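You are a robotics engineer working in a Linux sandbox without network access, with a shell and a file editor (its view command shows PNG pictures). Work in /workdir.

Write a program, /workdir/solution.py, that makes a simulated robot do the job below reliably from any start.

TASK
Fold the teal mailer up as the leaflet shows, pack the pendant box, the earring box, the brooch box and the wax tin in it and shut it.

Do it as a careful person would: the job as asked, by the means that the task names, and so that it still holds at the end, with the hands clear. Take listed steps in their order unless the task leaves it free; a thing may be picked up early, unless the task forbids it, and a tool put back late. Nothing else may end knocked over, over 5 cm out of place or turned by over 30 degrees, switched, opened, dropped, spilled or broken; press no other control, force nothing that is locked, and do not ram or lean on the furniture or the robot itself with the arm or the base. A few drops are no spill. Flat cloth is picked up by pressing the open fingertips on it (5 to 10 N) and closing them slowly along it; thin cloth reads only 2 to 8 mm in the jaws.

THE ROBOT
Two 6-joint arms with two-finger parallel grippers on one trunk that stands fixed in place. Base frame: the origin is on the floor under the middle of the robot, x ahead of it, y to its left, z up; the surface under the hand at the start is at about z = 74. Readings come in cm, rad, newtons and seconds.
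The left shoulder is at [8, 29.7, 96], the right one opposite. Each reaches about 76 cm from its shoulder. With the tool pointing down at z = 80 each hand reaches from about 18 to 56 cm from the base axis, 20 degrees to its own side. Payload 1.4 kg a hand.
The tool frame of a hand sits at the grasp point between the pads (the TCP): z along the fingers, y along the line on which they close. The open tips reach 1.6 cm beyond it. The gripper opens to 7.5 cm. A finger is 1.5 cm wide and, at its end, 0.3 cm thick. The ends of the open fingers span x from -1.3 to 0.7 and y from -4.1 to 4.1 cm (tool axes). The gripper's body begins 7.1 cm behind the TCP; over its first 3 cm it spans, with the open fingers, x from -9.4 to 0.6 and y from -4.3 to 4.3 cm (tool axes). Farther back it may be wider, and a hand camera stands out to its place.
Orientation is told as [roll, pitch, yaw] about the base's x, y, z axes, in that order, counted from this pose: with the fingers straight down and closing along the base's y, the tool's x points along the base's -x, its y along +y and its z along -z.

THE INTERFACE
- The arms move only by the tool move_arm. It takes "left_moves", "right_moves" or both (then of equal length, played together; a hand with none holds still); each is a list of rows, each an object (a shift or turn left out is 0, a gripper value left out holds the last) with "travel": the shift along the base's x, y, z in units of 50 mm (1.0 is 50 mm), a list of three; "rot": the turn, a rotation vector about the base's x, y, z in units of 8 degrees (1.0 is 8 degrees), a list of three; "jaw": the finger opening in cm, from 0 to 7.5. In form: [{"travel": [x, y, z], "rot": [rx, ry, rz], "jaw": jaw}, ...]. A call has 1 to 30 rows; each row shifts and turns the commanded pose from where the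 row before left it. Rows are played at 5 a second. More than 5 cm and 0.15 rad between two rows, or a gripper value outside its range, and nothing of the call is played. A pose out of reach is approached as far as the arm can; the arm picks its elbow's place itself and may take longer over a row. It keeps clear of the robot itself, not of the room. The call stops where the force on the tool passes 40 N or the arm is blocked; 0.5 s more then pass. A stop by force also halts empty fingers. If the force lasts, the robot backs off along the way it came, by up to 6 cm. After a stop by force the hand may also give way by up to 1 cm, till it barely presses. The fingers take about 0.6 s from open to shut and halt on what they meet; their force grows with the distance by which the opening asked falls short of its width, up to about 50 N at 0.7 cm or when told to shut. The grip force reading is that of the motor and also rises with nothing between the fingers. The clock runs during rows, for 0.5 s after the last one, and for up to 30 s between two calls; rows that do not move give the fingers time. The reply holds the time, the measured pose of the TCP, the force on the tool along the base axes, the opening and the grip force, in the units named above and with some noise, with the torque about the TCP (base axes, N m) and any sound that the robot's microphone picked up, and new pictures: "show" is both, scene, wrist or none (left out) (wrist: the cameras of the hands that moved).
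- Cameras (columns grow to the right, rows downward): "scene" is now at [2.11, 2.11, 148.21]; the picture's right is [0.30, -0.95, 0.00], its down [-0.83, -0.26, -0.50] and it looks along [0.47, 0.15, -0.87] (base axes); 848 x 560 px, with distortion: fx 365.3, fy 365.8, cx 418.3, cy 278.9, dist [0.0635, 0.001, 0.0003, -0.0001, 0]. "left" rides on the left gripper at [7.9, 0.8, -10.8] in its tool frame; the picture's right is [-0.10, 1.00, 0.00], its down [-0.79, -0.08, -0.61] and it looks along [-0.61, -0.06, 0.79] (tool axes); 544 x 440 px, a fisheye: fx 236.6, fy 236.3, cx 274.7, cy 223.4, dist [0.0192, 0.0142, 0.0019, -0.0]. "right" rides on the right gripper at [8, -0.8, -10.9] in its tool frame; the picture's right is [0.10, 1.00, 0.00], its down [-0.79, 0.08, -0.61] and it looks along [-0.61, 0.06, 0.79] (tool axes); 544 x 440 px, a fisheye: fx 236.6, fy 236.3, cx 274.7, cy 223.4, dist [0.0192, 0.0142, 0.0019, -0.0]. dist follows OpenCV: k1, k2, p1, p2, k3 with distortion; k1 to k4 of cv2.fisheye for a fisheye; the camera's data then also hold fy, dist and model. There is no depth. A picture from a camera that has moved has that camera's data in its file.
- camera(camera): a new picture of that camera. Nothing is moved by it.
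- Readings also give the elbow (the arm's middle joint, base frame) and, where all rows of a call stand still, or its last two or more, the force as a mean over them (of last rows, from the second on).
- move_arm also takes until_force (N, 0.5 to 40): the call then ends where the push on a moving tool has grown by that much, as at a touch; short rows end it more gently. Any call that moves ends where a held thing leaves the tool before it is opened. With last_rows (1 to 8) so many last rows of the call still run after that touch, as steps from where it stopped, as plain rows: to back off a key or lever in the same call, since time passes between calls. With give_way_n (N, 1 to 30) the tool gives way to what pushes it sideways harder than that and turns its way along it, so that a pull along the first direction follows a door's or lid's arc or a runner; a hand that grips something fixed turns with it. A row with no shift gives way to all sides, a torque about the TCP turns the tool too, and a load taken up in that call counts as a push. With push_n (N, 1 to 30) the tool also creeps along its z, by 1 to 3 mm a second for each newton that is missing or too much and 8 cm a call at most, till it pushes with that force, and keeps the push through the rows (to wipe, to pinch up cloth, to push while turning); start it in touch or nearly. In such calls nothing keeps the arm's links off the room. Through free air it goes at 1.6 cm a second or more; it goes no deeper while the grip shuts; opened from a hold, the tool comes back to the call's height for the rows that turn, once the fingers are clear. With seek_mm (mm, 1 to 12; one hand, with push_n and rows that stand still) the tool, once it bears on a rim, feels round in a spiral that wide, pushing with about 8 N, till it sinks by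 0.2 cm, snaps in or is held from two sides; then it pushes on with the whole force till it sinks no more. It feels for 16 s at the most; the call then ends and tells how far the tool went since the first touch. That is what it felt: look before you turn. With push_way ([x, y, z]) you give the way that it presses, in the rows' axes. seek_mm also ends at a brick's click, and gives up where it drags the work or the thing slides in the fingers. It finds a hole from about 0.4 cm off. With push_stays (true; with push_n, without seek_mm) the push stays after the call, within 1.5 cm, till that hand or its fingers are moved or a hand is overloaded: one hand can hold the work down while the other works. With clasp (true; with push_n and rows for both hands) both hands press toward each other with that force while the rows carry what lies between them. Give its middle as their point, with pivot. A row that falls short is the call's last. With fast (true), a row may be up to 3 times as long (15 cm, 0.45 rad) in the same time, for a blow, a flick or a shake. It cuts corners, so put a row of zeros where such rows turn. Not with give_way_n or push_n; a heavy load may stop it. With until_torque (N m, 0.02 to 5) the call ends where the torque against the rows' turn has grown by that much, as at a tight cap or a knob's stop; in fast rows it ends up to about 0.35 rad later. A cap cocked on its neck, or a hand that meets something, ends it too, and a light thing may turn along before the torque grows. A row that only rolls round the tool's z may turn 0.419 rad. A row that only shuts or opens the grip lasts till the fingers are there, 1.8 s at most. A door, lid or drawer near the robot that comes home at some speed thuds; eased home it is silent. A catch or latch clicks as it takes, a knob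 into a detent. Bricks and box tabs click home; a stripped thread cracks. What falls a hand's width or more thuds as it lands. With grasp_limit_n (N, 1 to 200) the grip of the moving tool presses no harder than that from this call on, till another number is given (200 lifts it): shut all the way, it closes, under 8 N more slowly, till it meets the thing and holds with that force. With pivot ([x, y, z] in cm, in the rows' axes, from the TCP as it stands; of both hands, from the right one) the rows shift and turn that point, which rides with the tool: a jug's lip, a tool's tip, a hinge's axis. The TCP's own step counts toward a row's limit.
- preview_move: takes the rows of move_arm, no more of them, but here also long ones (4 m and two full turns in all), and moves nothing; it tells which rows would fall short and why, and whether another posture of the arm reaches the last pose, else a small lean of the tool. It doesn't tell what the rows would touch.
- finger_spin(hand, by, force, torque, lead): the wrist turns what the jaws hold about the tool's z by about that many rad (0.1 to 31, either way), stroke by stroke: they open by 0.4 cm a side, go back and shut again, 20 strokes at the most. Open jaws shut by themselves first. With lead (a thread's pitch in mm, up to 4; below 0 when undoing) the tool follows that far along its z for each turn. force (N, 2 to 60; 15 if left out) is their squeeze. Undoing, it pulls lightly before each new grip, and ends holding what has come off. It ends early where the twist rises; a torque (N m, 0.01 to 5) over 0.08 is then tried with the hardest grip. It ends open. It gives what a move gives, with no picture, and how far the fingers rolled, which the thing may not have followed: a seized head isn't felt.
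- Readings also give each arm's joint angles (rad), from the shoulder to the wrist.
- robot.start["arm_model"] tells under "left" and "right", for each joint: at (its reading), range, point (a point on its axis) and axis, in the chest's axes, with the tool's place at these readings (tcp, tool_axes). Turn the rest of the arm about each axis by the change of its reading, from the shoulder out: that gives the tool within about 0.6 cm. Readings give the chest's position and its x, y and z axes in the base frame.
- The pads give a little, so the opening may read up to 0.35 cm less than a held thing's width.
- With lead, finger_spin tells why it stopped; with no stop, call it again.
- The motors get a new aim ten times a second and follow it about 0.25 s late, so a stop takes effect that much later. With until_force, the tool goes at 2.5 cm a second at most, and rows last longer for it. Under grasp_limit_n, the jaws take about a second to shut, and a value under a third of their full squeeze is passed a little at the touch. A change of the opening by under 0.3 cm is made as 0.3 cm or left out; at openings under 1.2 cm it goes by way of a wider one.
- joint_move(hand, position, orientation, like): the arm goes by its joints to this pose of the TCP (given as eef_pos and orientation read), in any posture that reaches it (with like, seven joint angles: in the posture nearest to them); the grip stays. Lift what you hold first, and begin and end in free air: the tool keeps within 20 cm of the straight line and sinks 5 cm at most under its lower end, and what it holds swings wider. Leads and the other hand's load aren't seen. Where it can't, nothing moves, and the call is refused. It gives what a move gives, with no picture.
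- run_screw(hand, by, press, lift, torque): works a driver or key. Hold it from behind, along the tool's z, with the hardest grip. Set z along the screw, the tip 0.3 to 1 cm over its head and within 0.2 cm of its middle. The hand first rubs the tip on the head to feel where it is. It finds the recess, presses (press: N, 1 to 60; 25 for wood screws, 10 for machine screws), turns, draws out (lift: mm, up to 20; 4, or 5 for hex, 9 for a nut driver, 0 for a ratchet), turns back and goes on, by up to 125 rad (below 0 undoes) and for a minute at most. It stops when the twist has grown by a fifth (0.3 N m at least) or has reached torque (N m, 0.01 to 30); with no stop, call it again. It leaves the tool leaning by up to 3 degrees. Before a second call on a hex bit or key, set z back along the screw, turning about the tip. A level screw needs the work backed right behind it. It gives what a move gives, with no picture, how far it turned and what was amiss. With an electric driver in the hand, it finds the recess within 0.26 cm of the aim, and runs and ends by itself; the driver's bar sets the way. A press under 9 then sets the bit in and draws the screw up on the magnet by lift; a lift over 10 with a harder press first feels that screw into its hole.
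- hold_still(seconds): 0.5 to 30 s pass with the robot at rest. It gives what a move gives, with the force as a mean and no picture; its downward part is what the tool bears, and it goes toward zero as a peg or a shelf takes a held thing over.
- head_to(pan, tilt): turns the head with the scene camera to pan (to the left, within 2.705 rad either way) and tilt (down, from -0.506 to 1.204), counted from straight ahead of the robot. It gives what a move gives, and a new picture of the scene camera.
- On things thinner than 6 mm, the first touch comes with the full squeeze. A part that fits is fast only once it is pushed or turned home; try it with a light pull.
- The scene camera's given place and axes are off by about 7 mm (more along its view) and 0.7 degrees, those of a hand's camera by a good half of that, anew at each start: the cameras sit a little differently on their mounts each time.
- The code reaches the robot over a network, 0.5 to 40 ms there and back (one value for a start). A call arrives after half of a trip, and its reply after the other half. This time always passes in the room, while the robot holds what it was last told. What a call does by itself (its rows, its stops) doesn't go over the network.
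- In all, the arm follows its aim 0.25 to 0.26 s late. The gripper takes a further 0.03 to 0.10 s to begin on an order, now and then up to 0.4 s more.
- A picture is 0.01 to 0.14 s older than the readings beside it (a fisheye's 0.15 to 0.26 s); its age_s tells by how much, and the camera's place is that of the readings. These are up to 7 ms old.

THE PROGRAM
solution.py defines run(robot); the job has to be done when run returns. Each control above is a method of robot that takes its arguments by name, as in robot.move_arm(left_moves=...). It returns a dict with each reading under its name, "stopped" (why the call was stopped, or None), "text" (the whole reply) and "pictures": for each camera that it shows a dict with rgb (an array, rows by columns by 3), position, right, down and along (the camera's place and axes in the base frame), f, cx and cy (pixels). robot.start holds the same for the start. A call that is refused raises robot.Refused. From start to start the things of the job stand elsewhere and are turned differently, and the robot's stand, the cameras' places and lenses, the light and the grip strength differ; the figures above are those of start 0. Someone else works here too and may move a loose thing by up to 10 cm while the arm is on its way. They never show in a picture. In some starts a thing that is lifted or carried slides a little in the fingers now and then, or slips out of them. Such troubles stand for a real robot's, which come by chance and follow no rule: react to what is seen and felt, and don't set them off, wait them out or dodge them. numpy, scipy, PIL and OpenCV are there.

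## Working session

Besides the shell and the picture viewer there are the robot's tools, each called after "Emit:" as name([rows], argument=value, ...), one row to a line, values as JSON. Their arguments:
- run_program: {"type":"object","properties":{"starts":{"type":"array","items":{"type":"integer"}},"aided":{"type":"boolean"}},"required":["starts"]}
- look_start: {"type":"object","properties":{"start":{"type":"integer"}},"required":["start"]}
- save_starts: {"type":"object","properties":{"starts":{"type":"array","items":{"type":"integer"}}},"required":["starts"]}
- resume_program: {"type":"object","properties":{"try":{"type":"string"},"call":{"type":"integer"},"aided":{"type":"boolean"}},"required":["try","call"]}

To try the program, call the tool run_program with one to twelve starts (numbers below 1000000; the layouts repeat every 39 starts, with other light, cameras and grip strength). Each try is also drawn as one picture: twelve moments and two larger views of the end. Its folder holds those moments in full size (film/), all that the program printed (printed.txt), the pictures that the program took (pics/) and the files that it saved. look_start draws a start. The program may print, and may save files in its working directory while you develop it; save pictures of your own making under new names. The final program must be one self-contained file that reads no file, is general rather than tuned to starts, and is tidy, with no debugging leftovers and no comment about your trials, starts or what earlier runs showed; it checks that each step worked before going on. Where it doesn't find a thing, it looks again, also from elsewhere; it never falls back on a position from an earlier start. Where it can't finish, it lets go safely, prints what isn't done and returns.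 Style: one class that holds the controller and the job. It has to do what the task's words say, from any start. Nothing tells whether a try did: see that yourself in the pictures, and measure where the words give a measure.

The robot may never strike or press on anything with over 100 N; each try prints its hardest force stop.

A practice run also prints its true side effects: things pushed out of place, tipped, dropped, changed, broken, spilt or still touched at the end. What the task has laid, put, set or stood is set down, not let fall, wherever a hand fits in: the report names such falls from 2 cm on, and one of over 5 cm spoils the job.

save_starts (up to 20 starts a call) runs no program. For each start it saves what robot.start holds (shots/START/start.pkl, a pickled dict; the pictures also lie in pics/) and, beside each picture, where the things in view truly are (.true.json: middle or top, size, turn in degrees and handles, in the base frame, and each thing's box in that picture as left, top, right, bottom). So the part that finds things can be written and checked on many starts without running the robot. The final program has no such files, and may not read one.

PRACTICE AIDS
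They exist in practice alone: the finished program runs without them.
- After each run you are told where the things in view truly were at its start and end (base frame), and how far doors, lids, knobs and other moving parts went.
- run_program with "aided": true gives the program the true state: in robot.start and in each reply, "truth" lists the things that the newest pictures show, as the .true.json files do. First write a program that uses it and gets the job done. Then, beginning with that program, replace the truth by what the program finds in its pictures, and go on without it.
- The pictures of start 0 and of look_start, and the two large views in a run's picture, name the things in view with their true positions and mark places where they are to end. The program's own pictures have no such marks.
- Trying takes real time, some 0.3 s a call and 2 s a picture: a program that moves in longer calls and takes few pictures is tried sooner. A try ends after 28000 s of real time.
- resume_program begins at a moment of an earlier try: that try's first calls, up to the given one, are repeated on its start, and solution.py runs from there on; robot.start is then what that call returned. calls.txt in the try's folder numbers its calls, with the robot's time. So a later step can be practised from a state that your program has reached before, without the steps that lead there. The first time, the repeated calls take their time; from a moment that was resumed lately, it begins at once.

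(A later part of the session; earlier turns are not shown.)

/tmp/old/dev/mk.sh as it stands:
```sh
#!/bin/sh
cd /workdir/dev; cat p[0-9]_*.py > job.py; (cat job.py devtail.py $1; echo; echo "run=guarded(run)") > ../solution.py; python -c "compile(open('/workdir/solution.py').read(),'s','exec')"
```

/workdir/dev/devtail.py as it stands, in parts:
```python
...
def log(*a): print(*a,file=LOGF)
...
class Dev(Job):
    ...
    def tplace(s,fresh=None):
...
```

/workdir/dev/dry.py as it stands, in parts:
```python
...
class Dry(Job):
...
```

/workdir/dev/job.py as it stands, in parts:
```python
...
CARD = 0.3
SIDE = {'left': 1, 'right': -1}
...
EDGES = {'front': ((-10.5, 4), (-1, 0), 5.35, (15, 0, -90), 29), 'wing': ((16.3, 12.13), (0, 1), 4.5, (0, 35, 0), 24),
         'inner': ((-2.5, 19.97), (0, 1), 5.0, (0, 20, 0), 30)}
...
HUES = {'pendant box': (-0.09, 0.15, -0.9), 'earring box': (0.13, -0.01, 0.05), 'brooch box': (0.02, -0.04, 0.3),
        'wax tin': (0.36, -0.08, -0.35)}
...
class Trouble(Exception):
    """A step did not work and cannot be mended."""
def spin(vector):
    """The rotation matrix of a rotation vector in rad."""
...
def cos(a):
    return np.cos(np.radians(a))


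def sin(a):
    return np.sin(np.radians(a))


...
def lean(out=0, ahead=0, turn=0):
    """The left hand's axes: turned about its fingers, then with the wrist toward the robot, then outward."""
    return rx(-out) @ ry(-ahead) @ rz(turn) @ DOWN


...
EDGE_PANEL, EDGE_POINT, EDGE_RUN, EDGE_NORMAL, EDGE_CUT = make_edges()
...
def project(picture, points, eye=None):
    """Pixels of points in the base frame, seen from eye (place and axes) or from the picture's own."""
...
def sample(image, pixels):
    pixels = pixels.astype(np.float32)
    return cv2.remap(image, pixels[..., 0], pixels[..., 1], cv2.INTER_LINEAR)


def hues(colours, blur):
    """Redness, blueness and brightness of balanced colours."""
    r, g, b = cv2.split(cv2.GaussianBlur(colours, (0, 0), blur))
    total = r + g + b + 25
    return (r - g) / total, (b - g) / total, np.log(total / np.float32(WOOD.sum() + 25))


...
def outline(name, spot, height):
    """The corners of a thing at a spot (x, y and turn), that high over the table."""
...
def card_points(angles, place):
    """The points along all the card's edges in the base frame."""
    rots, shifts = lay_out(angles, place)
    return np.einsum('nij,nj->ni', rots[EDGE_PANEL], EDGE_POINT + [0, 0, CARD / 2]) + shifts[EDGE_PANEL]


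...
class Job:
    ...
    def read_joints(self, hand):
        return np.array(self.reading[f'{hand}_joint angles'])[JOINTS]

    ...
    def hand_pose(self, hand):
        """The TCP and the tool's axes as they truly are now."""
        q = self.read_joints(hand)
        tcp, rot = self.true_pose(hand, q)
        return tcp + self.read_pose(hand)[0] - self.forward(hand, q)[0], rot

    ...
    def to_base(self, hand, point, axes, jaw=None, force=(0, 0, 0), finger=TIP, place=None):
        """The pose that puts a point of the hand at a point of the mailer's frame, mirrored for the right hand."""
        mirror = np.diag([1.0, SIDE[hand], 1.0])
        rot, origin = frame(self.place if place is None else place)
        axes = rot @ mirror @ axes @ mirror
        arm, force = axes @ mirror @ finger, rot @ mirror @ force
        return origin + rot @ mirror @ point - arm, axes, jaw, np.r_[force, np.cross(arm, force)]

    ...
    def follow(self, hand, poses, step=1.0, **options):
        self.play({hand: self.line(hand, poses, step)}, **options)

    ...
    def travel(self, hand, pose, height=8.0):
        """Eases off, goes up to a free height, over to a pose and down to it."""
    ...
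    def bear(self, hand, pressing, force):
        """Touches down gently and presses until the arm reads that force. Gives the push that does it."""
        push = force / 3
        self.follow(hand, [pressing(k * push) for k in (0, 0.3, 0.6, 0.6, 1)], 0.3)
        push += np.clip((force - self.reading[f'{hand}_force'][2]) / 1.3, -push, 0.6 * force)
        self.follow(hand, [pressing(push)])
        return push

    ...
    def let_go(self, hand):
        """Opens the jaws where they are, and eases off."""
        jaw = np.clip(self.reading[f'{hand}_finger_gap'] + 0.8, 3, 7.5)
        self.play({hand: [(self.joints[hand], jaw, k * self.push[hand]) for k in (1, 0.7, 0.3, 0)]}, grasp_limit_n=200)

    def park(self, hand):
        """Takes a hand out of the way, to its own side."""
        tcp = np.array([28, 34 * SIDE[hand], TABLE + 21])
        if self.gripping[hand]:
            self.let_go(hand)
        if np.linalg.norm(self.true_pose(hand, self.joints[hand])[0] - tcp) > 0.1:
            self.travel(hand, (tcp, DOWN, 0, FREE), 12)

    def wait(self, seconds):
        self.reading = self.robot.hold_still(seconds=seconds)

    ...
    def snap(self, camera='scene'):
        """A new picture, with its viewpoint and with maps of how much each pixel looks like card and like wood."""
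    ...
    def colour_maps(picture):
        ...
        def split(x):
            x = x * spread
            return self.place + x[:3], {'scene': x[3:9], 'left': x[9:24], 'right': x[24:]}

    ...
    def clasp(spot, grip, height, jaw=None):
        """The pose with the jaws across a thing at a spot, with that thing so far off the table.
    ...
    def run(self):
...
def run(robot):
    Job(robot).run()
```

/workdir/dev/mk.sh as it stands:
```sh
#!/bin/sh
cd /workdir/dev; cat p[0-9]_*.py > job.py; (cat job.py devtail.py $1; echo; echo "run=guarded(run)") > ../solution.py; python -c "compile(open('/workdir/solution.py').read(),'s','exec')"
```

```bash
cd /workdir/dev; cat > alldry.py <<'E'
import os; os.environ['OMP_NUM_THREADS']=os.environ['OPENBLAS_NUM_THREADS']='1'
from dry import *
import io,contextlib,multiprocessing as mp
FINE=int(sys.argv[1]); STOP=sys.argv[2]
def one(n):
    j=Dry(n); j.verbose=False; j.fine=FINE; f=io.StringIO(); att=j.attempt
    def attempt(what,action):
        if STOP in what: raise Trouble('stop here')
        att(what,action)
    j.attempt=attempt
    with contextlib.redirect_stdout(f):
        try: j.park('left'); j.park('right'); j.run()
        except Exception as e: print('CRASH',traceback.format_exc()[-400:])
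    open(f'/tmp/dry{n}.txt','w').write('\n'.join(l for l,_ in j.lines))
    end=f.getvalue().strip(); T=j.tries; seen=[]
    for l,b in j.lines:
        if b and l not in seen: seen.append(l)
    return f"{n}: aside {T['lay the things ready']} push {T['bring the mailer within reach']}+{T['push the mailer into place']} flat {j.flat} {'' if 'stop here' in end or 'is folded' in end else end}"+''.join('\n    '+l[:200] for l in seen[:4])
if __name__=='__main__':
    with mp.Pool(2) as p:
        for r in p.imap(one,[int(a) for a in sys.argv[3:]] or range(39)): print(r,flush=True)
E
time python alldry.py 0 'back ear' 2>&1
```

```text
0: aside 2 push 2+3 flat [33.  0.  0.] 
1: aside 3 push 1+0 flat [40.5  0.   0. ] 
2: aside 4 push 2+6 flat [40.5  0.   0. ] 
3: aside 4 push 3+0 flat [40.5  0.   0. ] 
4: aside 4 push 2+1 flat [40.5  0.   0. ] 
5: aside 3 push 2+2 flat [40.5  0.   0. ] 
6: aside 4 push 2+2 flat [39.  0.  0.] 
7: aside 4 push 3+0 flat [40.5  0.   0. ] 
8: aside 4 push 2+3 flat [33.  0. -4.] 
9: aside 4 push 3+7 flat [40.5  0.   0. ] 
10: aside 3 push 11+4 flat [30.  0.  0.] 
11: aside 4 push 2+0 flat [40.5  0.   0. ] 
12: aside 2 push 2+0 flat [40.5  0.   0. ] 
13: aside 16 push 0+0 flat [37.5  0.   0. ] Not done: lay the things ready, and all that follows it (16 tries have failed).
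    lay the things ready TROUBLE no hand can move the earring box set_aside:1272 
14: aside 3 push 1+3 flat [35.5  0.   0. ] 
15: aside 4 push 40+0 flat [39.  0.  0.] Not done: bring the mailer within reach, and all that follows it (40 tries have failed).
    bring the mailer within reach TROUBLE the left hand cannot reach [ 54. -14.  74.] shove:920 > follow:489 [39.3 -0.2 -5.4]
16: aside 16 push 0+0 flat [40.5  0.   0. ] Not done: lay the things ready, and all that follows it (16 tries have failed).
    lay the things ready TROUBLE no hand can move the earring box set_aside:1272 
17: aside 16 push 0+0 flat [31.5 -2.  -4. ] Not done: lay the things ready, and all that follows it (16 tries have failed).
    lay the things ready TROUBLE no hand can move the pendant box set_aside:1272 
18: aside 4 push 1+3 flat [40.5  0.   0. ] 
19: aside 3 push 3+2 flat [40.5  0.   0. ] 
20: aside 2 push 2+2 flat [40.5  0.   0. ] 
21: aside 3 push 2+4 flat [40.5  0.   0. ] 
22: aside 4 push 2+3 flat [36.5  0.   0. ] 
23: aside 3 push 2+3 flat [32.5  0.  -4. ] 
24: aside 3 push 1+1 flat [40.5  0.   0. ] 
25: aside 4 push 3+2 flat [40.5  0.   0. ] 
26: aside 4 push 1+2 flat [40.5  0.   0. ] 
27: aside 4 push 1+3 flat [38.5  0.   0. ] 
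28: aside 3 push 5+4 flat [35.5  0.  -4. ] 
29: aside 3 push 4+2 flat [40.5  0.   0. ] 
30: aside 4 push 40+0 flat [38.5  0.   0. ] Not done: bring the mailer within reach, and all that follows it (40 tries have failed).
31: aside 2 push 1+1 flat [40.5  0.   0. ] 
32: aside 4 push 1+3 flat [34.  0. -4.] 
33: aside 3 push 2+2 flat [40.5  0.   0. ] 
34: aside 16 push 0+0 flat [40.5  0.   0. ] Not done: lay the things ready, and all that follows it (16 tries have failed).
    lay the things ready TROUBLE no hand can move the earring box set_aside:1272 
35: aside 4 push 1+3 flat [33.5  0.  -4. ] 
36: aside 4 push 2+1 flat [40.5  0.   0. ] 
37: aside 4 push 2+0 flat [40.5  0.   0. ] 
38: aside 1 push 4+3 flat [36.  0.  0.] 
real	1m28.583s
user	2m53.679s
sys	0m0.115s
```

```bash
cd /workdir/dev; cat > e1.py <<'E'
def run(robot):
    j=Dev(robot); j.trust=2; j.run()
E
./mk.sh e1.py; tar czf ../bak/dev_063.tgz *.py *.sh
```

```text
(no output)
```

Emit:
run_program(starts=[33,1,12], aided=true)

```text
start 33: the program ran to its end; ended at 928 s after 527 calls; force stops 1, the hardest at 40 N; side effects: none; picture: runs/063_start33/film.png
truly, at the start (base frame, cm): teal mailer middle [42.1, 2.7, 74.1], turned -84.0 degrees; pendant box middle [45.8, 27.1, 74.9], turned -30.0 degrees; teal mailer inside top [42.5, 2.7, 74.3], turned -84.0 degrees; earring box middle [59.0, -16.9, 74.9], turned -66.0 degrees; brooch box middle [55.1, -24.2, 74.9], turned 57.0 degrees; wax tin middle [47.3, 19.7, 74.8], turned -55.0 degrees; teal mailer right front ear middle [35.5, -8.7, 74.1], turned to -0.0 degrees (shut 90.0, open 0.0); teal mailer right outer wall middle [43.2, -8.8, 74.1], turned to -0.0 degrees (shut 90.0, open 0.0); teal mailer front wall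 middle [34.4, 1.9, 74.1], turned to 0.0 degrees (shut 90.0, open 0.0); teal mailer right wall top middle [43.5, -11.7, 74.1], turned to -0.0 degrees (shut 90.0, open 0.0); teal mailer right inner wall middle [43.8, -14.6, 74.1], turned to -0.0 degrees (shut 90.0, open 0.0); teal mailer right back ear middle [50.8, -7.2, 74.1], turned to 0.0 degrees (shut 90.0, open 0.0); teal mailer left front ear middle [33.5, 12.6, 74.1], turned to -0.0 degrees (shut 90.0, open 0.0); teal mailer back wall middle [49.9, 3.4, 74.1], turned to -0.0 degrees (shut 90.0, open 0.0); teal mailer left outer wall middle [41.0, 14.1, 74.1], turned to -0.0 degrees (shut 90.0, open 0.0); teal mailer right lid wing middle [58.5, -5.4, 74.1], turned to 0.0 degrees (shut 90.0, open 0.0)
truly, at the end (base frame, cm): teal mailer middle [41.4, 0.9, 74.1], turned -89.0 degrees; pendant box middle [37.7, 31.1, 74.9], turned 90.0 degrees; teal mailer inside top [41.8, 0.9, 74.3], turned -89.0 degrees; earring box middle [37.8, -30.5, 74.9], turned -91.0 degrees; brooch box middle [47.9, -30.7, 74.9], turned 89.0 degrees; wax tin middle [49.1, 35.0, 74.8], turned -41.0 degrees; teal mailer left lid wing middle [46.3, 10.5, 84.5], turned to 9.5 degrees (shut 90.0, open 0.0); teal mailer left wall top middle [41.3, 9.4, 79.4], turned to 90.6 degrees (shut 90.0, open 0.0); teal mailer right lid wing middle [46.8, -8.7, 84.5], turned to 0.2 degrees (shut 90.0, open 0.0); teal mailer right wall top middle [41.5, -7.6, 79.4], turned to 94.0 degrees (shut 90.0, open 0.0); teal mailer left outer wall middle [41.3, 9.8, 76.8], turned to 89.5 degrees (shut 90.0, open 0.0); teal mailer left inner wall middle [41.3, 9.0, 76.9], turned to 88.6 degrees (shut 90.0, open 0.0); teal mailer right outer wall middle [41.5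, -8.0, 76.8], turned to 89.5 degrees (shut 90.0, open 0.0); teal mailer right inner wall middle [41.5, -7.2, 76.8], turned to 85.2 degrees (shut 90.0, open 0.0); teal mailer tuck flap middle [46.8, 1.0, 91.7], turned to 0.3 degrees (shut 90.0, open 0.0); teal mailer front wall middle [36.2, 0.9, 76.8], turned to 89.3 degrees (shut 90.0, open 0.0)
truly, parts that move: teal mailer right front ear turns from 90 (shut) to 0 (open) degrees: -0 at the start, -17.4 to 134.9 on the way, 89.4 at the end; teal mailer right outer wall turns from 90 (shut) to 0 (open) degrees: -0 at the start, -0.3 to 90.5 on the way, 89.5 at the end; teal mailer front wall turns from 90 (shut) to 0 (open) degrees: 0 at the start, 0 to 142.5 on the way, 89.3 at the end; teal mailer right wall top turns from 90 (shut) to 0 (open) degrees: -0 at the start, -1 to 98.9 on the way, 94 at the end; teal mailer right inner wall turns from 90 (shut) to 0 (open) degrees: -0 at the start, -0 to 110.8 on the way, 85.2 at the end; teal mailer right back ear turns from 90 (shut) to 0 (open) degrees: 0 at the start, -7.3 to 135.8 on the way, 89.4 at the end; teal mailer left front ear turns from 90 (shut) to 0 (open) degrees: -0 at the start, -17.4 to 138.1 on the way, 89.4 at the end; teal mailer back wall turns from 90 (shut) to 0 (open) degrees: -0 at the start, -0.2 to 89.3 on the way, 89.3 at the end
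While trying to prise up the right wall: a move was cut short (stopped in row 8 (right hand): the force on the tool passed its limit at 40 N (the readings are from after the stop); the commanded pose is now the measured one).
While trying to pack the wax tin: the wax tin is not where it was.
While trying to pack the wax tin: the wax tin is not where it was.
While trying to pack the wax tin: the wax tin is not where it was.
While trying to pack the wax tin: the wax tin is not where it was.
While trying to pack the wax tin: the wax tin is not where it was.
Not done: pack the wax tin, and all that follows it (5 tries have failed).

start 1: the program ran to its end; ended at 263 s after 198 calls; force stops 0; side effects: none; picture: runs/063_start1/film.png
truly, at the start (base frame, cm): teal mailer middle [37.6, 3.3, 74.1], turned -102.0 degrees; pendant box middle [67.6, 23.7, 74.9], turned -159.0 degrees; teal mailer inside top [38.0, 3.2, 74.3], turned -102.0 degrees; earring box middle [47.9, -14.1, 74.9], turned -72.0 degrees; brooch box middle [60.6, -19.2, 74.9], turned 78.0 degrees; wax tin middle [53.5, 31.0, 74.8], turned -30.0 degrees; teal mailer right wall top middle [34.6, -10.9, 74.1], turned to -0.0 degrees (shut 90.0, open 0.0); teal mailer right inner wall middle [34.0, -13.7, 74.1], turned to -0.0 degrees (shut 90.0, open 0.0); teal mailer right outer wall middle [35.2, -8.0, 74.1], turned to -0.0 degrees (shut 90.0, open 0.0); teal mailer right front ear middle [27.9, -5.6, 74.1], turned to -0.0 degrees (shut 90.0, open 0.0); teal mailer right back ear middle [42.9, -8.8, 74.1], turned to 0.0 degrees (shut 90.0, open 0.0); teal mailer front wall middle [30.0, 4.9, 74.1], turned to 0.0 degrees (shut 90.0, open 0.0); teal mailer back wall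 middle [45.3, 1.6, 74.1], turned to -0.0 degrees (shut 90.0, open 0.0); teal mailer right lid wing middle [50.8, -9.4, 74.1], turned to 0.0 degrees (shut 90.0, open 0.0); teal mailer lid middle [52.7, 0.0, 74.1], turned to -0.0 degrees (shut 90.0, open 0.0); teal mailer left front ear middle [32.4, 15.4, 74.1], turned to -0.0 degrees (shut 90.0, open 0.0)
truly, at the end (base frame, cm): teal mailer middle [37.6, 3.3, 74.1], turned -102.0 degrees; pendant box middle [38.3, 30.5, 74.9], turned 89.0 degrees; teal mailer inside top [38.0, 3.2, 74.3], turned -102.0 degrees; earring box middle [37.1, -31.4, 74.9], turned -91.0 degrees; brooch box middle [60.9, -19.4, 76.4], turned 44.0 degrees; wax tin middle [53.5, 31.0, 74.8], turned -30.0 degrees; teal mailer left inner wall middle [41.3, 20.3, 74.1], turned to -0.0 degrees (shut 90.0, open 0.0); teal mailer left front ear middle [32.4, 15.4, 74.1], turned to -0.0 degrees (shut 90.0, open 0.0); teal mailer left wall top middle [40.7, 17.4, 74.1], turned to -0.0 degrees (shut 90.0, open 0.0); teal mailer right inner wall middle [34.0, -13.7, 74.1], turned to -0.0 degrees (shut 90.0, open 0.0); teal mailer left outer wall middle [40.1, 14.5, 74.1], turned to -0.0 degrees (shut 90.0, open 0.0); teal mailer right wall top middle [34.6, -10.9, 74.1], turned to -0.0 degrees (shut 90.0, open 0.0); teal mailer right outer wall middle [35.2, -8.0, 74.1], turned to -0.0 degrees (shut 90.0, open 0.0); teal mailer right front ear middle [27.9, -5.6, 74.1], turned to -0.0 degrees (shut 90.0, open 0.0); teal mailer front wall middle [30.0, 4.9, 74.1], turned to 0.0 degrees (shut 90.0, open 0.0); teal mailer left back ear middle [47.4, 12.2, 74.1], turned to 0.0 degrees (shut 90.0, open 0.0)
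truly, parts that move: teal mailer right wall top turns from 90 (shut) to 0 (open) degrees: -0 at the start, -0 to -0 on the way, -0 at the end; teal mailer right inner wall turns from 90 (shut) to 0 (open) degrees: -0 at the start, -0 to -0 on the way, -0 at the end; teal mailer right outer wall turns from 90 (shut) to 0 (open) degrees: -0 at the start, -0 to -0 on the way, -0 at the end; teal mailer right front ear turns from 90 (shut) to 0 (open) degrees: -0 at the start, -0 to -0 on the way, -0 at the end; teal mailer right back ear turns from 90 (shut) to 0 (open) degrees: 0 at the start, 0 to 0 on the way, 0 at the end; teal mailer front wall turns from 90 (shut) to 0 (open) degrees: 0 at the start, 0 to 0 on the way, 0 at the end; teal mailer back wall turns from 90 (shut) to 0 (open) degrees: -0 at the start, -0 to -0 on the way, -0 at the end; teal mailer right lid wing turns from 90 (shut) to 0 (open) degrees: 0 at the start, 0 to 0 on the way, 0 at the end
While trying to lay the things ready: the brooch box is not where it was.
While trying to lay the things ready: the brooch box is not where it was.
While trying to lay the things ready: the brooch box is not where it was.
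While trying to lay the things ready: the brooch box is not where it was.
While trying to lay the things ready: the brooch box is not where it was.
While trying to lay the things ready: the jaws missed the brooch box.
While trying to lay the things ready: the brooch box is not where it was.
While trying to lay the things ready: the brooch box is not where it was.
While trying to lay the things ready: the brooch box is not where it was.
While trying to lay the things ready: the brooch box is not where it was.
While trying to lay the things ready: the brooch box is not where it was.
While trying to lay the things ready: the brooch box is not where it was.
While trying to lay the things ready: the brooch box is not where it was.
While trying to lay the things ready: the brooch box is not where it was.
Not done: lay the things ready, and all that follows it (16 tries have failed).

start 12: the program ran to its end; ended at 784 s after 426 calls; force stops 0; side effects: none; picture: runs/063_start12/film.png
truly, at the start (base frame, cm): teal mailer middle [41.9, 5.9, 74.1], turned -84.0 degrees; pendant box middle [35.6, 30.5, 74.9], turned -111.0 degrees; teal mailer inside top [42.3, 5.9, 74.3], turned -84.0 degrees; earring box middle [56.3, -16.1, 74.9], turned 162.0 degrees; brooch box middle [71.7, 18.8, 74.9], turned 63.0 degrees; wax tin middle [48.8, 29.2, 74.8], turned 85.0 degrees; teal mailer right front ear middle [35.3, -5.5, 74.1], turned to -0.0 degrees (shut 90.0, open 0.0); teal mailer right wall top middle [43.3, -8.5, 74.1], turned to -0.0 degrees (shut 90.0, open 0.0); teal mailer right outer wall middle [43.0, -5.6, 74.1], turned to -0.0 degrees (shut 90.0, open 0.0); teal mailer right inner wall middle [43.6, -11.4, 74.1], turned to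 -0.0 degrees (shut 90.0, open 0.0); teal mailer front wall middle [34.1, 5.1, 74.1], turned to 0.0 degrees (shut 90.0, open 0.0); teal mailer left inner wall middle [40.1, 23.2, 74.1], turned to -0.0 degrees (shut 90.0, open 0.0); teal mailer left front ear middle [33.2, 15.8, 74.1], turned to -0.0 degrees (shut 90.0, open 0.0); teal mailer left wall top middle [40.4, 20.3, 74.1], turned to -0.0 degrees (shut 90.0, open 0.0); teal mailer left outer wall middle [40.7, 17.3, 74.1], turned to -0.0 degrees (shut 90.0, open 0.0); teal mailer right back ear middle [50.5, -4.0, 74.1], turned to 0.0 degrees (shut 90.0, open 0.0)
truly, at the end (base frame, cm): teal mailer middle [43.3, 1.0, 74.1], turned -89.0 degrees; pendant box middle [35.6, 30.5, 74.9], turned -111.0 degrees; teal mailer inside top [43.7, 1.0, 74.3], turned -89.0 degrees; earring box middle [39.4, -31.7, 74.9], turned 89.0 degrees; brooch box middle [50.0, 38.1, 74.9], turned 90.0 degrees; wax tin middle [48.8, 29.2, 74.8], turned 85.0 degrees; teal mailer left lid wing middle [48.0, 10.6, 84.5], turned to 15.0 degrees (shut 90.0, open 0.0); teal mailer right inner wall middle [43.5, -16.4, 74.3], turned to 5.1 degrees (shut 90.0, open 0.0); teal mailer left wall top middle [43.1, 9.5, 79.4], turned to 90.9 degrees (shut 90.0, open 0.0); teal mailer left outer wall middle [43.1, 9.9, 76.8], turned to 89.5 degrees (shut 90.0, open 0.0); teal mailer right wall top middle [43.5, -13.5, 74.2], turned to -1.4 degrees (shut 90.0, open 0.0); teal mailer left inner wall middle [43.2, 9.1, 76.9], turned to 88.3 degrees (shut 90.0, open 0.0); teal mailer right front ear middle [40.4, -7.9, 76.7], turned to 79.8 degrees (shut 90.0, open 0.0); teal mailer right lid wing middle [48.7, -8.5, 84.5], turned to 0.0 degrees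 (shut 90.0, open 0.0); teal mailer right outer wall middle [43.4, -10.5, 74.2], turned to 0.2 degrees (shut 90.0, open 0.0); teal mailer right back ear middle [46.4, -7.9, 76.7], turned to 77.9 degrees (shut 90.0, open 0.0)
truly, parts that move: teal mailer right front ear turns from 90 (shut) to 0 (open) degrees: -0 at the start, -7.3 to 137.5 on the way, 79.8 at the end; teal mailer right wall top turns from 90 (shut) to 0 (open) degrees: -0 at the start, -1.6 to 1.2 on the way, -1.4 at the end; teal mailer right outer wall turns from 90 (shut) to 0 (open) degrees: -0 at the start, -0.2 to 1.8 on the way, 0.2 at the end; teal mailer right inner wall turns from 90 (shut) to 0 (open) degrees: -0 at the start, -0 to 6.2 on the way, 5.1 at the end; teal mailer front wall turns from 90 (shut) to 0 (open) degrees: 0 at the start, 0 to 138.2 on the way, 89 at the end; teal mailer left inner wall turns from 90 (shut) to 0 (open) degrees: -0 at the start, -0.3 to 111 on the way, 88.3 at the end; teal mailer left front ear turns from 90 (shut) to 0 (open) degrees: -0 at the start, -7.3 to 135.1 on the way, 89.4 at the end; teal mailer left wall top turns from 90 (shut) to 0 (open) degrees: -0 at the start, -0.1 to 95.2 on the way, 90.9 at the end
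Not done: prise up the right wall, and all that follows it (5 tries have failed).
```

```bash
cd /workdir/runs; cut -c1-200 063_start33/log.txt | head -90
```

```text
   [54] t67 P[42.7  2.5  5.4] err [0. 0. 0.] | 
1 lay the things ready
  wrist earring box was [ 59.6 -17.1 -66.1] got [ 59.4 -17.4 115.2] true [ 59.6 -17.1 -66.1]
   [69] t90 P[42.7  2.5  5.4] err [0. 0. 0.] | 
2 lay the things ready #1
  wrist brooch box was [ 55.7 -24.4  56.9] got [ 55.3 -24.4  57.5] true [ 55.7 -24.4  56.9]
   [83] t110 P[42.7  2.5  5.4] err [0. 0. 0.] | 
3 lay the things ready #2
  wrist wax tin was [ 47.9  19.5 -55.1] got [ 48.3  19.5 -53. ] true [ 47.9  19.5 -55.1]
   [97] t130 P[42.7  2.5  5.4] err [0. 0. 0.] | 
4 bring the mailer within reach
   [104] t143 P[40.6  0.9  6.8] err [-0.7 -0.5 -0.9] | 
5 bring the mailer within reach #1
   [111] t159 P[41.1  0.4  1.8] err [-0.2 -0.4 -1.1] | 
6 prise up the front wall
   [124] t178 P[41.5  0.4  2.8] err [-0.4  0.  -1. ] | front=5?
7 prise up the front wall #1
   [137] t198 P[42.4  0.5  3.4] err [-0.9 -0.1 -0.6] | 
8 bring the mailer within reach #2
   [144] t211 P[41.4 -0.1  4.2] err [-0.7 -0.6 -0.4] | 
9 bring the mailer within reach #3
   [151] t222 P[41.  0.  2.] err [-0.3  0.1 -2.1] | 
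10 prise up the front wall #2
   [164] t242 P[40.9  0.   2. ] err [ 0.1  0.  -0. ] | front=12?
11 prise up the lid
   [177] t262 P[41.  0.  2.] err [-0.1  0.   0. ] | Lwing=12?
12 raise the back wall
   [196] t312 P[40.7 -0.1  2.2] err [ 0.3  0.1 -0.1] | back=78? Lwing=16
13 push the mailer into place
   [203] t323 P[41.4 -0.3 -2.7] err [-0.   0.2 -0.4] | 
14 raise the front wall
   [218] t358 P[41.8 -0.2 -3.9] err [-0.4 -0.1  1.2] | front=78? LfrontE=-5 RfrontE=-5
15 fold the left back ear in
   [232] t394 P[41.8 -0.2 -4. ] err [0.  0.  0.1] | LbackE=80?
16 draw the mailer into place
   [241] t409 P[42.2 -0.1 -0.7] err [-0.2  0.1  0.7] | 
17 fold the left front ear in
   [255] t444 P[42.2 -0.1 -0.7] err [ 0.  0. -0.] | LfrontE=80
18 fold the right back ear in
   [269] t480 P[42.2 -0.1 -0.7] err [0. 0. 0.] | RbackE=80?
19 fold the right front ear in
   [283] t515 P[42.3 -0.2 -0.7] err [-0.1  0.1  0. ] | RfrontE=78
20 prise up the left wall
   [296] t533 P[42.4 -0.6  0.3] err [-0.1  0.4 -1.1] | Linner=9
21 lift the left wall
   [309] t564 P[42.4 -0.6  0.4] err [ 0.  0. -0.] | Louter=46 Linner=12
22 lay the things ready #3
  wrist pendant box was [ 46.4  26.9 -30.1] got [ 46.4  26.9 149.5] true [ 46.4  26.9 -30.1]
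   [323] t588 P[42.4 -0.6  0.4] err [0. 0. 0.] | 
23 crease the left wall
   [342] t628 P[42.5 -0.6  0.3] err [-0.1  0.   0.1] | Louter=34 Ltop=51 Linner=8
24 roll the left wall in
  [360] seat_tab heard: click [-3.1, 0.3, 19.6] [1.1, -0.5, 0.3]
   [366] t675 P[42.3 -0.4  0.7] err [ 0.2 -0.2 -0.4] | front=90? back=90? LfrontE=89 LbackE=90? Louter=90 Ltop=81 Linner=98 Lwing=9
25 press the left tab home
   [374] t688 P[42.4 -0.4  0.5] err [-0.1  0.   0.2] | Ltop=94 Linner=85
26 prise up the right wall
   [387] t706 P[42.4 -0.2 -0.7] err [ 0.  -0.2  1.2] | 
27 prise up the right wall #1
  [392] prise stopped in row 8 (right hand): the force on the tool passed its limit at 40 N (the readings are from after the stop); the commanded pose is now the me [-0.8, -0.2, -0.7] [0.4, 0.8, 0.4]
  TROUBLE a move was cut short (stopped in row 8 (right hand): the force on the tool passed its limit at 40 N (the readi prise:975 > follow:489 > play:1551
   [399] t722 P[42.4 -0.1 -1. ] err [ 0.  -0.1  0.2] | Rinner=4
28 prise up the right wall #2
   [412] t740 P[42.4 -0.2 -1. ] err [0.  0.1 0. ] | 
29 prise up the right wall #3
   [425] t758 P[42.6  0.7 -1.5] err [-0.2 -0.9  0.6] | Rinner=7
30 lift the right wall
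   [438] t788 P[42.3  1.1 -0.1] err [ 0.3 -0.4 -1.4] | RfrontE=83 RbackE=83 Router=42 Rtop=8 Rinner=11
31 crease the right wall
   [457] t828 P[42.3  1.1  0.1] err [ 0.   0.  -0.3] | Router=34 Rtop=51 Rinner=8
32 roll the right wall in
  [473] seat_tab heard: click [0.8, -0.7, 0.0] [-2.6, 0.7, 16.3]
   [479] t872 P[42.   0.7  0.5] err [ 0.3  0.4 -0.4] | RfrontE=89 RbackE=89 Router=90 Ltop=91 Rtop=82 Linner=89 Rinner=97
33 press the right tab home
   [487] t885 P[42.   0.7  0.5] err [0. 0. 0.] | Rtop=94 Rinner=85
34 pack the wax tin
  wrist wax tin was [ 49.7  34.8 -41.1] got None true [ 49.7  34.8 -41.1]
  TROUBLE the wax tin is not where it was pack:1277 > pick:1232
   [495] t894 P[42.   0.7  0.5] err [0. 0. 0.] | 
35 pack the wax tin #1
  wrist wax tin was [ 49.7  34.8 -41.1] got None true [ 49.7  34.8 -41.1]
  TROUBLE the wax tin is not where it was pack:1277 > pick:1232
   [503] t902 P[42.   0.7  0.5] err [0. 0. 0.] | 
36 pack the wax tin #2
  wrist wax tin was [ 49.7  34.8 -41.1] got None true [ 49.7  34.8 -41.1]
  TROUBLE the wax tin is not where it was pack:1277 > pick:1232
   [511] t911 P[42.   0.7  0.5] err [0. 0. 0.] | 
37 pack the wax tin #3
  wrist wax tin was [ 49.7  34.8 -41.1] got None true [ 49.7  34.8 -41.1]
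  TROUBLE the wax tin is not where it was pack:1277 > pick:1232
```

```bash
cd /workdir/runs; cut -c1-170 063_start12/log.txt | tail -42; echo; grep -v TROUBLE 063_start1/log.txt | cut -c1-150 | head -28
```

```text
   [155] t250 P[40.9  0.9  2. ] err [ 0.3  0.1 -0.1] | back=78? Lwing=15
9 raise the front wall
   [170] t286 P[41.1  0.8  0.3] err [-0.2  0.1  1.7] | front=78?
10 fold the left back ear in
   [184] t322 P[41.1  0.9  0.3] err [ 0.  -0.1  0. ] | LbackE=77
11 fold the left front ear in
   [198] t357 P[41.1  0.8  0.2] err [0.  0.1 0.1] | LfrontE=78
12 fold the right back ear in
   [212] t393 P[41.1  0.9  0.2] err [ 0.  -0.1  0. ] | RbackE=80?
13 fold the right front ear in
   [226] t428 P[41.1  0.9  0.2] err [0. 0. 0.] | RfrontE=80
14 prise up the left wall
   [239] t447 P[41.1  0.5  0.9] err [ 0.   0.4 -0.7] | Linner=4
15 prise up the left wall #1
   [252] t465 P[41.2  0.   1.6] err [-0.1  0.5 -0.7] | Linner=11
16 lift the left wall
   [265] t496 P[41.2  0.   1.6] err [ 0.  0. -0.] | Louter=45
17 crease the left wall
   [284] t537 P[41.3  0.   1.5] err [-0.1  0.   0.1] | Louter=33 Ltop=47
18 roll the left wall in
  [303] seat_tab heard: click [0.8, -2.0, 14.5] [1.1, -0.3, 0.2]
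   [309] t585 P[40.5  1.   1.6] err [ 0.8 -1.  -0.1] | front=90? back=90? LfrontE=89 LbackE=90? Louter=90 Ltop=80 Linner=99
19 draw the mailer into place
   [318] t600 P[41.9  0.   0.5] err [ 0.1 -0.  -0.5] | 
20 press the left tab home
   [326] t613 P[41.9  0.   0.5] err [0. 0. 0.] | Ltop=93 Linner=86
21 prise up the right wall
   [339] t632 P[42.1  0.7 -0.5] err [-0.2 -0.7  0.9] | Rinner=3
22 prise up the right wall #1
   [352] t651 P[42.3  1.5 -0.9] err [-0.2 -0.8  0.4] | 
23 prise up the right wall #2
   [365] t671 P[42.5  2.  -1.1] err [-0.2 -0.5  0.2] | 
24 draw the mailer into place #1
   [374] t686 P[42.   0.1  0.2] err [-0.  -0.1 -0.2] | 
25 prise up the right wall #3
   [387] t705 P[42.2  0.6 -0.9] err [-0.2 -0.5  1.1] | Rinner=6
26 lift the right wall
   [400] t735 P[41.9  0.8  0.7] err [ 0.3 -0.2 -1.6] | 
27 prise up the right wall #4
   [413] t754 P[42.2  1.5 -0.2] err [-0.3 -0.7  0.9] | 
28 lift the right wall #1
   [426] t784 P[41.8  1.7  2. ] err [ 0.4 -0.2 -2.2] | 

   [54] t66 P[ 38.4   3.7 -11.2] err [0. 0. 0.] | 
1 lay the things ready
  wrist pendant box was [  68.4   24.1 -158.1] got [68.1 24.7 22.6] true [  68.4   24.1 -158.1]
   [69] t92 P[ 38.4   3.7 -11.2] err [0. 0. 0.] | 
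2 lay the things ready #1
  wrist earring box was [ 48.7 -13.7 -71.1] got [ 48.7 -13.7 109. ] true [ 48.7 -13.7 -71.1]
   [83] t112 P[ 38.4   3.7 -11.2] err [0. 0. 0.] | 
3 lay the things ready #2
  wrist brooch box was [ 61.4 -18.8  78.9] got [ 67.9 -16.3 123.8] true [ 61.4 -18.8  78.9]
   [91] t123 P[ 38.4   3.7 -11.2] err [0. 0. 0.] | 
4 lay the things ready #3
  wrist brooch box was [ 61.4 -18.8  78.9] got [ 58.9 -18.6  73.3] true [ 61.4 -18.8  78.9]
   [99] t133 P[ 38.4   3.7 -11.2] err [0. 0. 0.] | 
5 lay the things ready #4
  wrist brooch box was [ 61.4 -18.8  78.9] got [ 75.6 -16.6  97.3] true [ 61.4 -18.8  78.9]
   [107] t143 P[ 38.4   3.7 -11.2] err [0. 0. 0.] | 
6 lay the things ready #5
  wrist brooch box was [ 61.4 -18.8  78.9] got [ 73.  -16.4   5.6] true [ 61.4 -18.8  78.9]
   [115] t154 P[ 38.4   3.7 -11.2] err [0. 0. 0.] | 
7 lay the things ready #6
  wrist brooch box was [ 61.4 -18.8  78.9] got [ 67.9 -16.3 126.3] true [ 61.4 -18.8  78.9]
   [123] t164 P[ 38.4   3.7 -11.2] err [0. 0. 0.] | 
8 lay the things ready #7
  wrist brooch box was [ 61.4 -18.8  78.9] got [ 60.4 -18.6  77.8] true [ 61.4 -18.8  78.9]
   [134] t182 P[ 38.4   3.7 -11.2] err [0. 0. 0.] | 
9 lay the things ready #8
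  wrist brooch box was [ 61.7 -19.   44.9] got None true [ 61.7 -19.   44.9]
   [142] t193 P[ 38.4   3.7 -11.2] err [0. 0. 0.] | 
```

```bash
cd /workdir/dev; cat > rec.py <<'E'
import pickle,glob,cv2,numpy as np
from job import *
np.set_printoptions(precision=2,suppress=True,linewidth=200)
def load(f,cls=Job):
    d=pickle.load(open(f if f[0]=='/' else '/workdir/runs/'+f+'.pkl','rb'))
    j=cls.__new__(cls); j.__dict__.update(leaflet=np.zeros((0,3)),backdrop={}); j.__dict__.update(d); j.angles=dict(j.angles); j.things=dict(j.things)
    for p in d['pics']: p['rgb']=cv2.imdecode(p['rgb'],1); j.colour_maps(p)
    return j,d['pics'],d
def tile(ims,n,f='/tmp/m.png'):
    h=max(i.shape[0] for i in ims); w=max(i.shape[1] for i in ims)
    ims=[np.pad(i if i.ndim==3 else np.dstack([i]*3),((0,h-i.shape[0]),(0,w-i.shape[1]),(0,0))) for i in ims]; ims+=[ims[0]*0]*(-len(ims)%n)
    cv2.imwrite(f,np.clip(np.vstack([np.hstack(ims[i:i+n]) for i in range(0,len(ims),n)]),0,255).astype(np.uint8)[...,::-1])
def plan(p,sc=4,z=74,x=(95,10),y=(55,-60),key='rgb'):
    X,Y=np.meshgrid(np.arange(x[0],x[1],-1/sc),np.arange(y[0],y[1],-1/sc),indexing='ij'); return sample(p[key],project(p,np.stack([X,Y,X*0+z],-1))).copy()
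E
python - <<'E'
from rec import *
ims=[]
for f in ['063_start1/pick01','063_start1/pick02','063_start1/pick03','063_start1/pick09','063_start33/pick02','063_start33/pick03','063_start33/pick34','063_start33/pick22','063_start12/pick02']:
    try: j,P,d=load(f)
    except FileNotFoundError: continue
    p=P[0]; im=np.clip(p['balanced'],0,255).astype(np.uint8).copy(); t=d['true']; n=d['name']
    c=sample(np.dstack(hues(p['balanced'],2)),project(p,np.array([[[*t[:2],75.8]]])))[0,0]
    print(f,n,c,HUES[n],p['rgb'].mean((0,1)),(p['balanced']/np.maximum(p['rgb'],1))[200,200])
    cv2.polylines(im,[project(p,outline(n,t,1.8)).astype(np.int32)],True,(255,0,0)); ims.append(cv2.resize(im,None,fx=.75,fy=.75,interpolation=cv2.INTER_AREA))
tile(ims,3)
E
```

```text
063_start1/pick01 pendant box [-0.14  0.25 -1.39] (-0.09, 0.15, -0.9) [102.69  86.24  61.94] [0.97 0.98 0.94]
063_start1/pick02 earring box [ 0.14 -0.   -0.  ] (0.13, -0.01, 0.05) [72.7  75.3  57.95] [1.11 1.09 1.04]
063_start1/pick03 brooch box [ 0.09 -0.16 -0.12] (0.02, -0.04, 0.3) [75.31 71.64 53.94] [1.26 1.26 1.36]
063_start1/pick09 brooch box [ 0.1  -0.19 -0.88] (0.02, -0.04, 0.3) [76.61 72.27 54.03] [0.99 0.94 0.8 ]
063_start33/pick02 brooch box [ 0.01 -0.01  0.15] (0.02, -0.04, 0.3) [86.01 79.83 57.4 ] [1.2  1.15 1.21]
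063_start33/pick03 wax tin [ 0.39 -0.06 -0.36] (0.36, -0.08, -0.35) [70.74 81.62 65.19] [1.03 0.96 0.9 ]
063_start33/pick34 wax tin [ 0.23 -0.07 -0.35] (0.36, -0.08, -0.35) [92.04 85.04 65.21] [1.06 0.98 0.93]
063_start33/pick22 pendant box [ 0.02  0.01 -0.34] (-0.09, 0.15, -0.9) [97.75 89.5  63.51] [1.19 1.14 1.19]
063_start12/pick02 brooch box [ 0.02 -0.03  0.2 ] (0.02, -0.04, 0.3) [82.04 75.29 55.67] [1.17 1.16 1.17]
```

View /tmp/m.png

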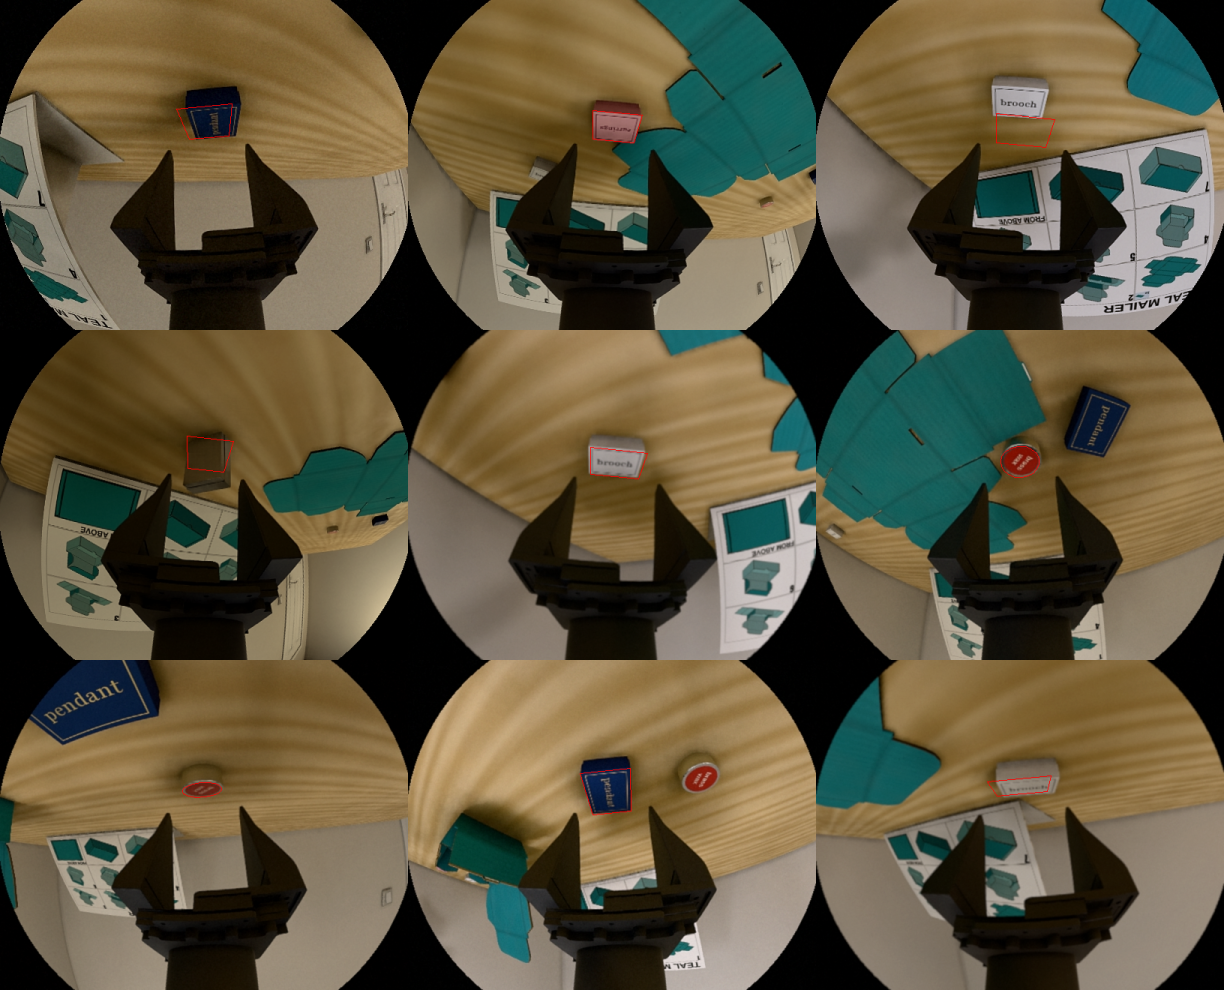

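```bash
cd /workdir/dev; python - <<'E'
from rec import *
ims=[]
for f in ['063_start1/pick03','063_start1/pick04','063_start1/pick08','063_start1/pick02']:
    j,P,d=load(f); p=P[0]; im=p['rgb'].copy(); t=d['true']; n=d['name']
    cv2.polylines(im,[project(p,outline(n,t,1.8)).astype(np.int32)],True,(255,0,0))
    for q in project(p,card_points({},j.place)[EDGE_CUT]).astype(int): cv2.circle(im,tuple(map(int,q)),1,(255,255,0),-1)
    print(f,p['joints'],p['eye'][0],p['told'][0],p['age_s'],d['T'][n]['centre'],d['T'][n].get('tilt'),j.joints['right']); ims.append(im)
print(j.flaws)
tile(ims,2)
E
```

```text
063_start1/pick03 [0.19 1.39 0.31 1.17 1.68 0.39] [ 50.16 -17.45  86.81] [ 49.94 -18.21  87.15] 0.163 [60.6, -19.2, 74.9] 0 [0.19 1.35 0.4  1.11 1.68 0.4 ]
063_start1/pick04 [0.19 1.39 0.3  1.16 1.68 0.39] [ 50.41 -17.36  87.25] [ 50.18 -18.13  87.58] 0.153 [60.6, -19.2, 74.9] 0 [0.19 1.35 0.4  1.11 1.68 0.4 ]
063_start1/pick08 [0.19 1.34 0.41 1.11 1.68 0.4 ] [ 50.16 -17.28  87.12] [ 49.93 -18.05  87.45] 0.158 [60.6, -19.2, 74.9] 0 [0.19 1.35 0.4  1.11 1.68 0.4 ]
063_start1/pick02 [0.34 0.74 1.58 0.52 1.56 0.05] [ 38.36 -18.03  86.96] [ 38.   -18.68  87.15] 0.156 [47.9, -14.1, 74.9] 0 [0.35 0.73 1.59 0.51 1.56 0.05]
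{'left': array([-1.24,  0.05,  0.02,  0.  , -1.07, -0.28,  0.1 ,  0.06, -0.07,  0.06, -0.23, -0.18, -0.34,  0.02,  0.2 ]), 'right': array([ 1.09,  0.65, -0.5 , -2.58,  1.17, -0.83, -0.2 , -0.06,  0.23,  0.06,  0.11, -0.2 ,  0.25, -0.22, -0.08])}
```

View /tmp/m.png

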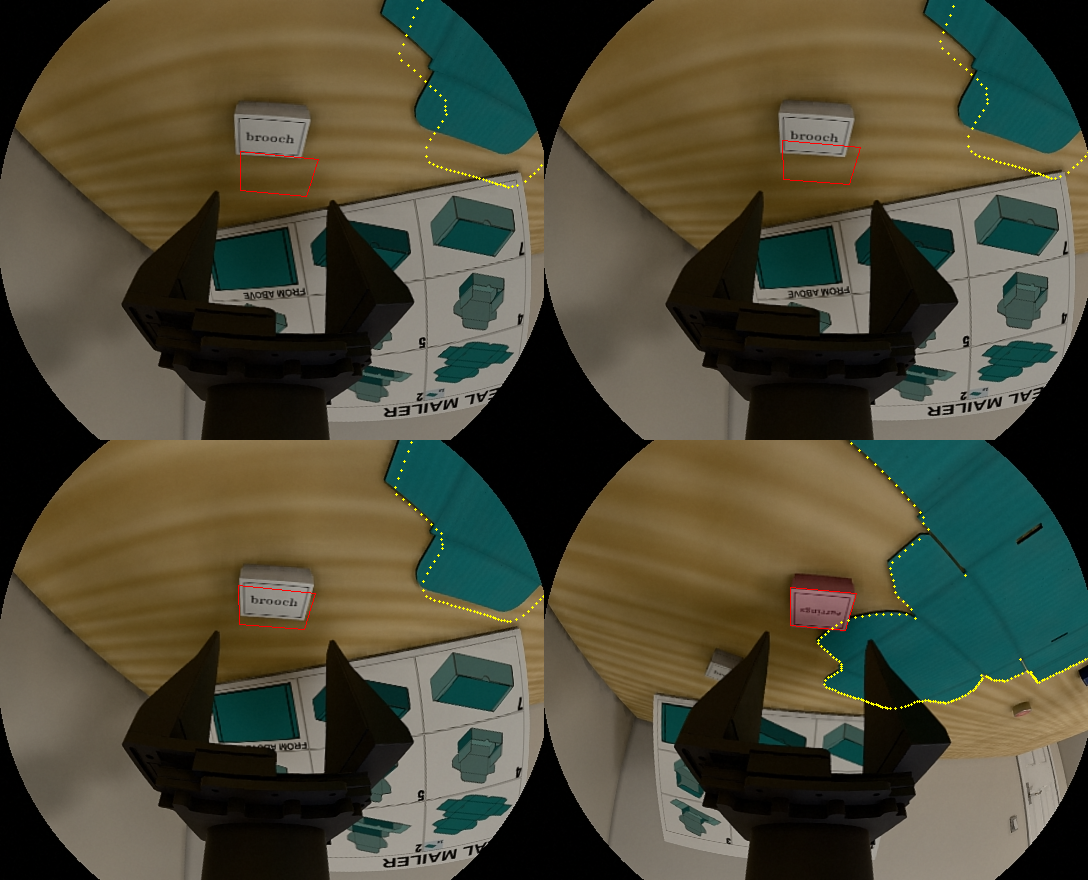

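```bash
cd /workdir/dev; cat > e2.py <<'E'
def run(robot):
    j=Dev(robot,'063_start33/s05'); j.trust=2; h='right'; log(j.arm[h]['range'][2])
    for x in (52,55,57,58.3):
        pose=j.clasp(np.array([x+3,-19,79.]),(-90,20,0),3,7)
        try: j.travel(h,pose,8)
        except Trouble as e: log(x,e); continue
        o=[]
        for _ in range(6): o.append(j.read_joints(h)[2]); j.wait(0.5)
        log(x,'cmd',j.joints[h][2].round(2),np.round(o,3).tolist(),(j.hand_pose(h)[0]-pose[0]).round(2))
    j.park(h)
    def nip(hand,panel,start,two):
        edge,out,length,posture,tilt=EDGES[panel.split()[-1]]; out,axes=np.array([*out,0.]),lean(*posture); wide,gap=min(7.5,length+2.3),length+0.8
        def rock(angle,gap,reach,jaw,height=CARD-0.05,force=(0,0,0)):
            finger=[0.2-0.5*np.clip(10*axes[2,0],-1,1),-np.sign(axes[:,1]@out)*gap/2,1.6]
            return j.to_base(hand,[*edge,height]-reach*out,spin(np.cross(out,[0,0,1])*np.radians(angle))@axes,jaw,force,finger)
        j.travel(hand,rock(start,wide,wide-0.5,wide,1.3),4); j.snap(); 
        if panel not in j.robot.fresh: j.snap(hand)
        p0=np.array(j.robot.T['teal mailer']['centre'][:2]); o=f'{panel} {start} {two}:'
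        def st(): return f" g{j.reading[hand+'_finger_gap']:.2f}/{j.reading[hand+'_gripper_force']:.0f} a{j.robot.T[panel]['now'] if panel in j.robot.fresh else '?'} d{(np.array(j.robot.T['teal mailer']['centre'][:2])-p0).round(1)} |"
        push=j.bear(hand,lambda push:rock(start,wide,wide-0.5,wide,force=[0,0,-push]),23); force=[0,0,-push-1]-4*out
        o+=f" push {push:.0f} tq {(np.cross(out,[0,0,1])*[SIDE[hand],1,1])@j.reading[hand+'_wrist_torque']:.2f}"
        j.follow(hand,[rock(start,wide-0.7,wide-0.6,length+1.1 if two else length-0.3,force=force)],0.5,grasp_limit_n=7.5); o+=st()
        poses=[]
        for angle in np.linspace(max(0,start),10,3):
            reach=length+gap*cos(angle)-np.sqrt(length**2-(gap*sin(angle))**2); poses.append(rock(angle,gap,reach,length-0.3 if two else None,force=force))
        j.follow(hand,poses,0.45); o+=st(); j.wait(0.5); o+=st(); log(o)
        j.follow(hand,[rock(10,gap,reach,7.5,0.6),rock(5,gap,reach,7.5,2.5)],1,grasp_limit_n=200)
        j.snap(); j.place=j.tplace()+j.off
    for hand,panel in (('right','front'),('left','left inner')):
        for two in (0,1):
            for start in (-5.5,-4,-2.5,-1,0.5):
                try: nip(hand,panel,start,two)
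                except Trouble as e: log(panel,start,two,str(e)[:80]); j.let_go(hand)
        j.park(hand)
E
./mk.sh e2.py
```

```text
(no output)
```

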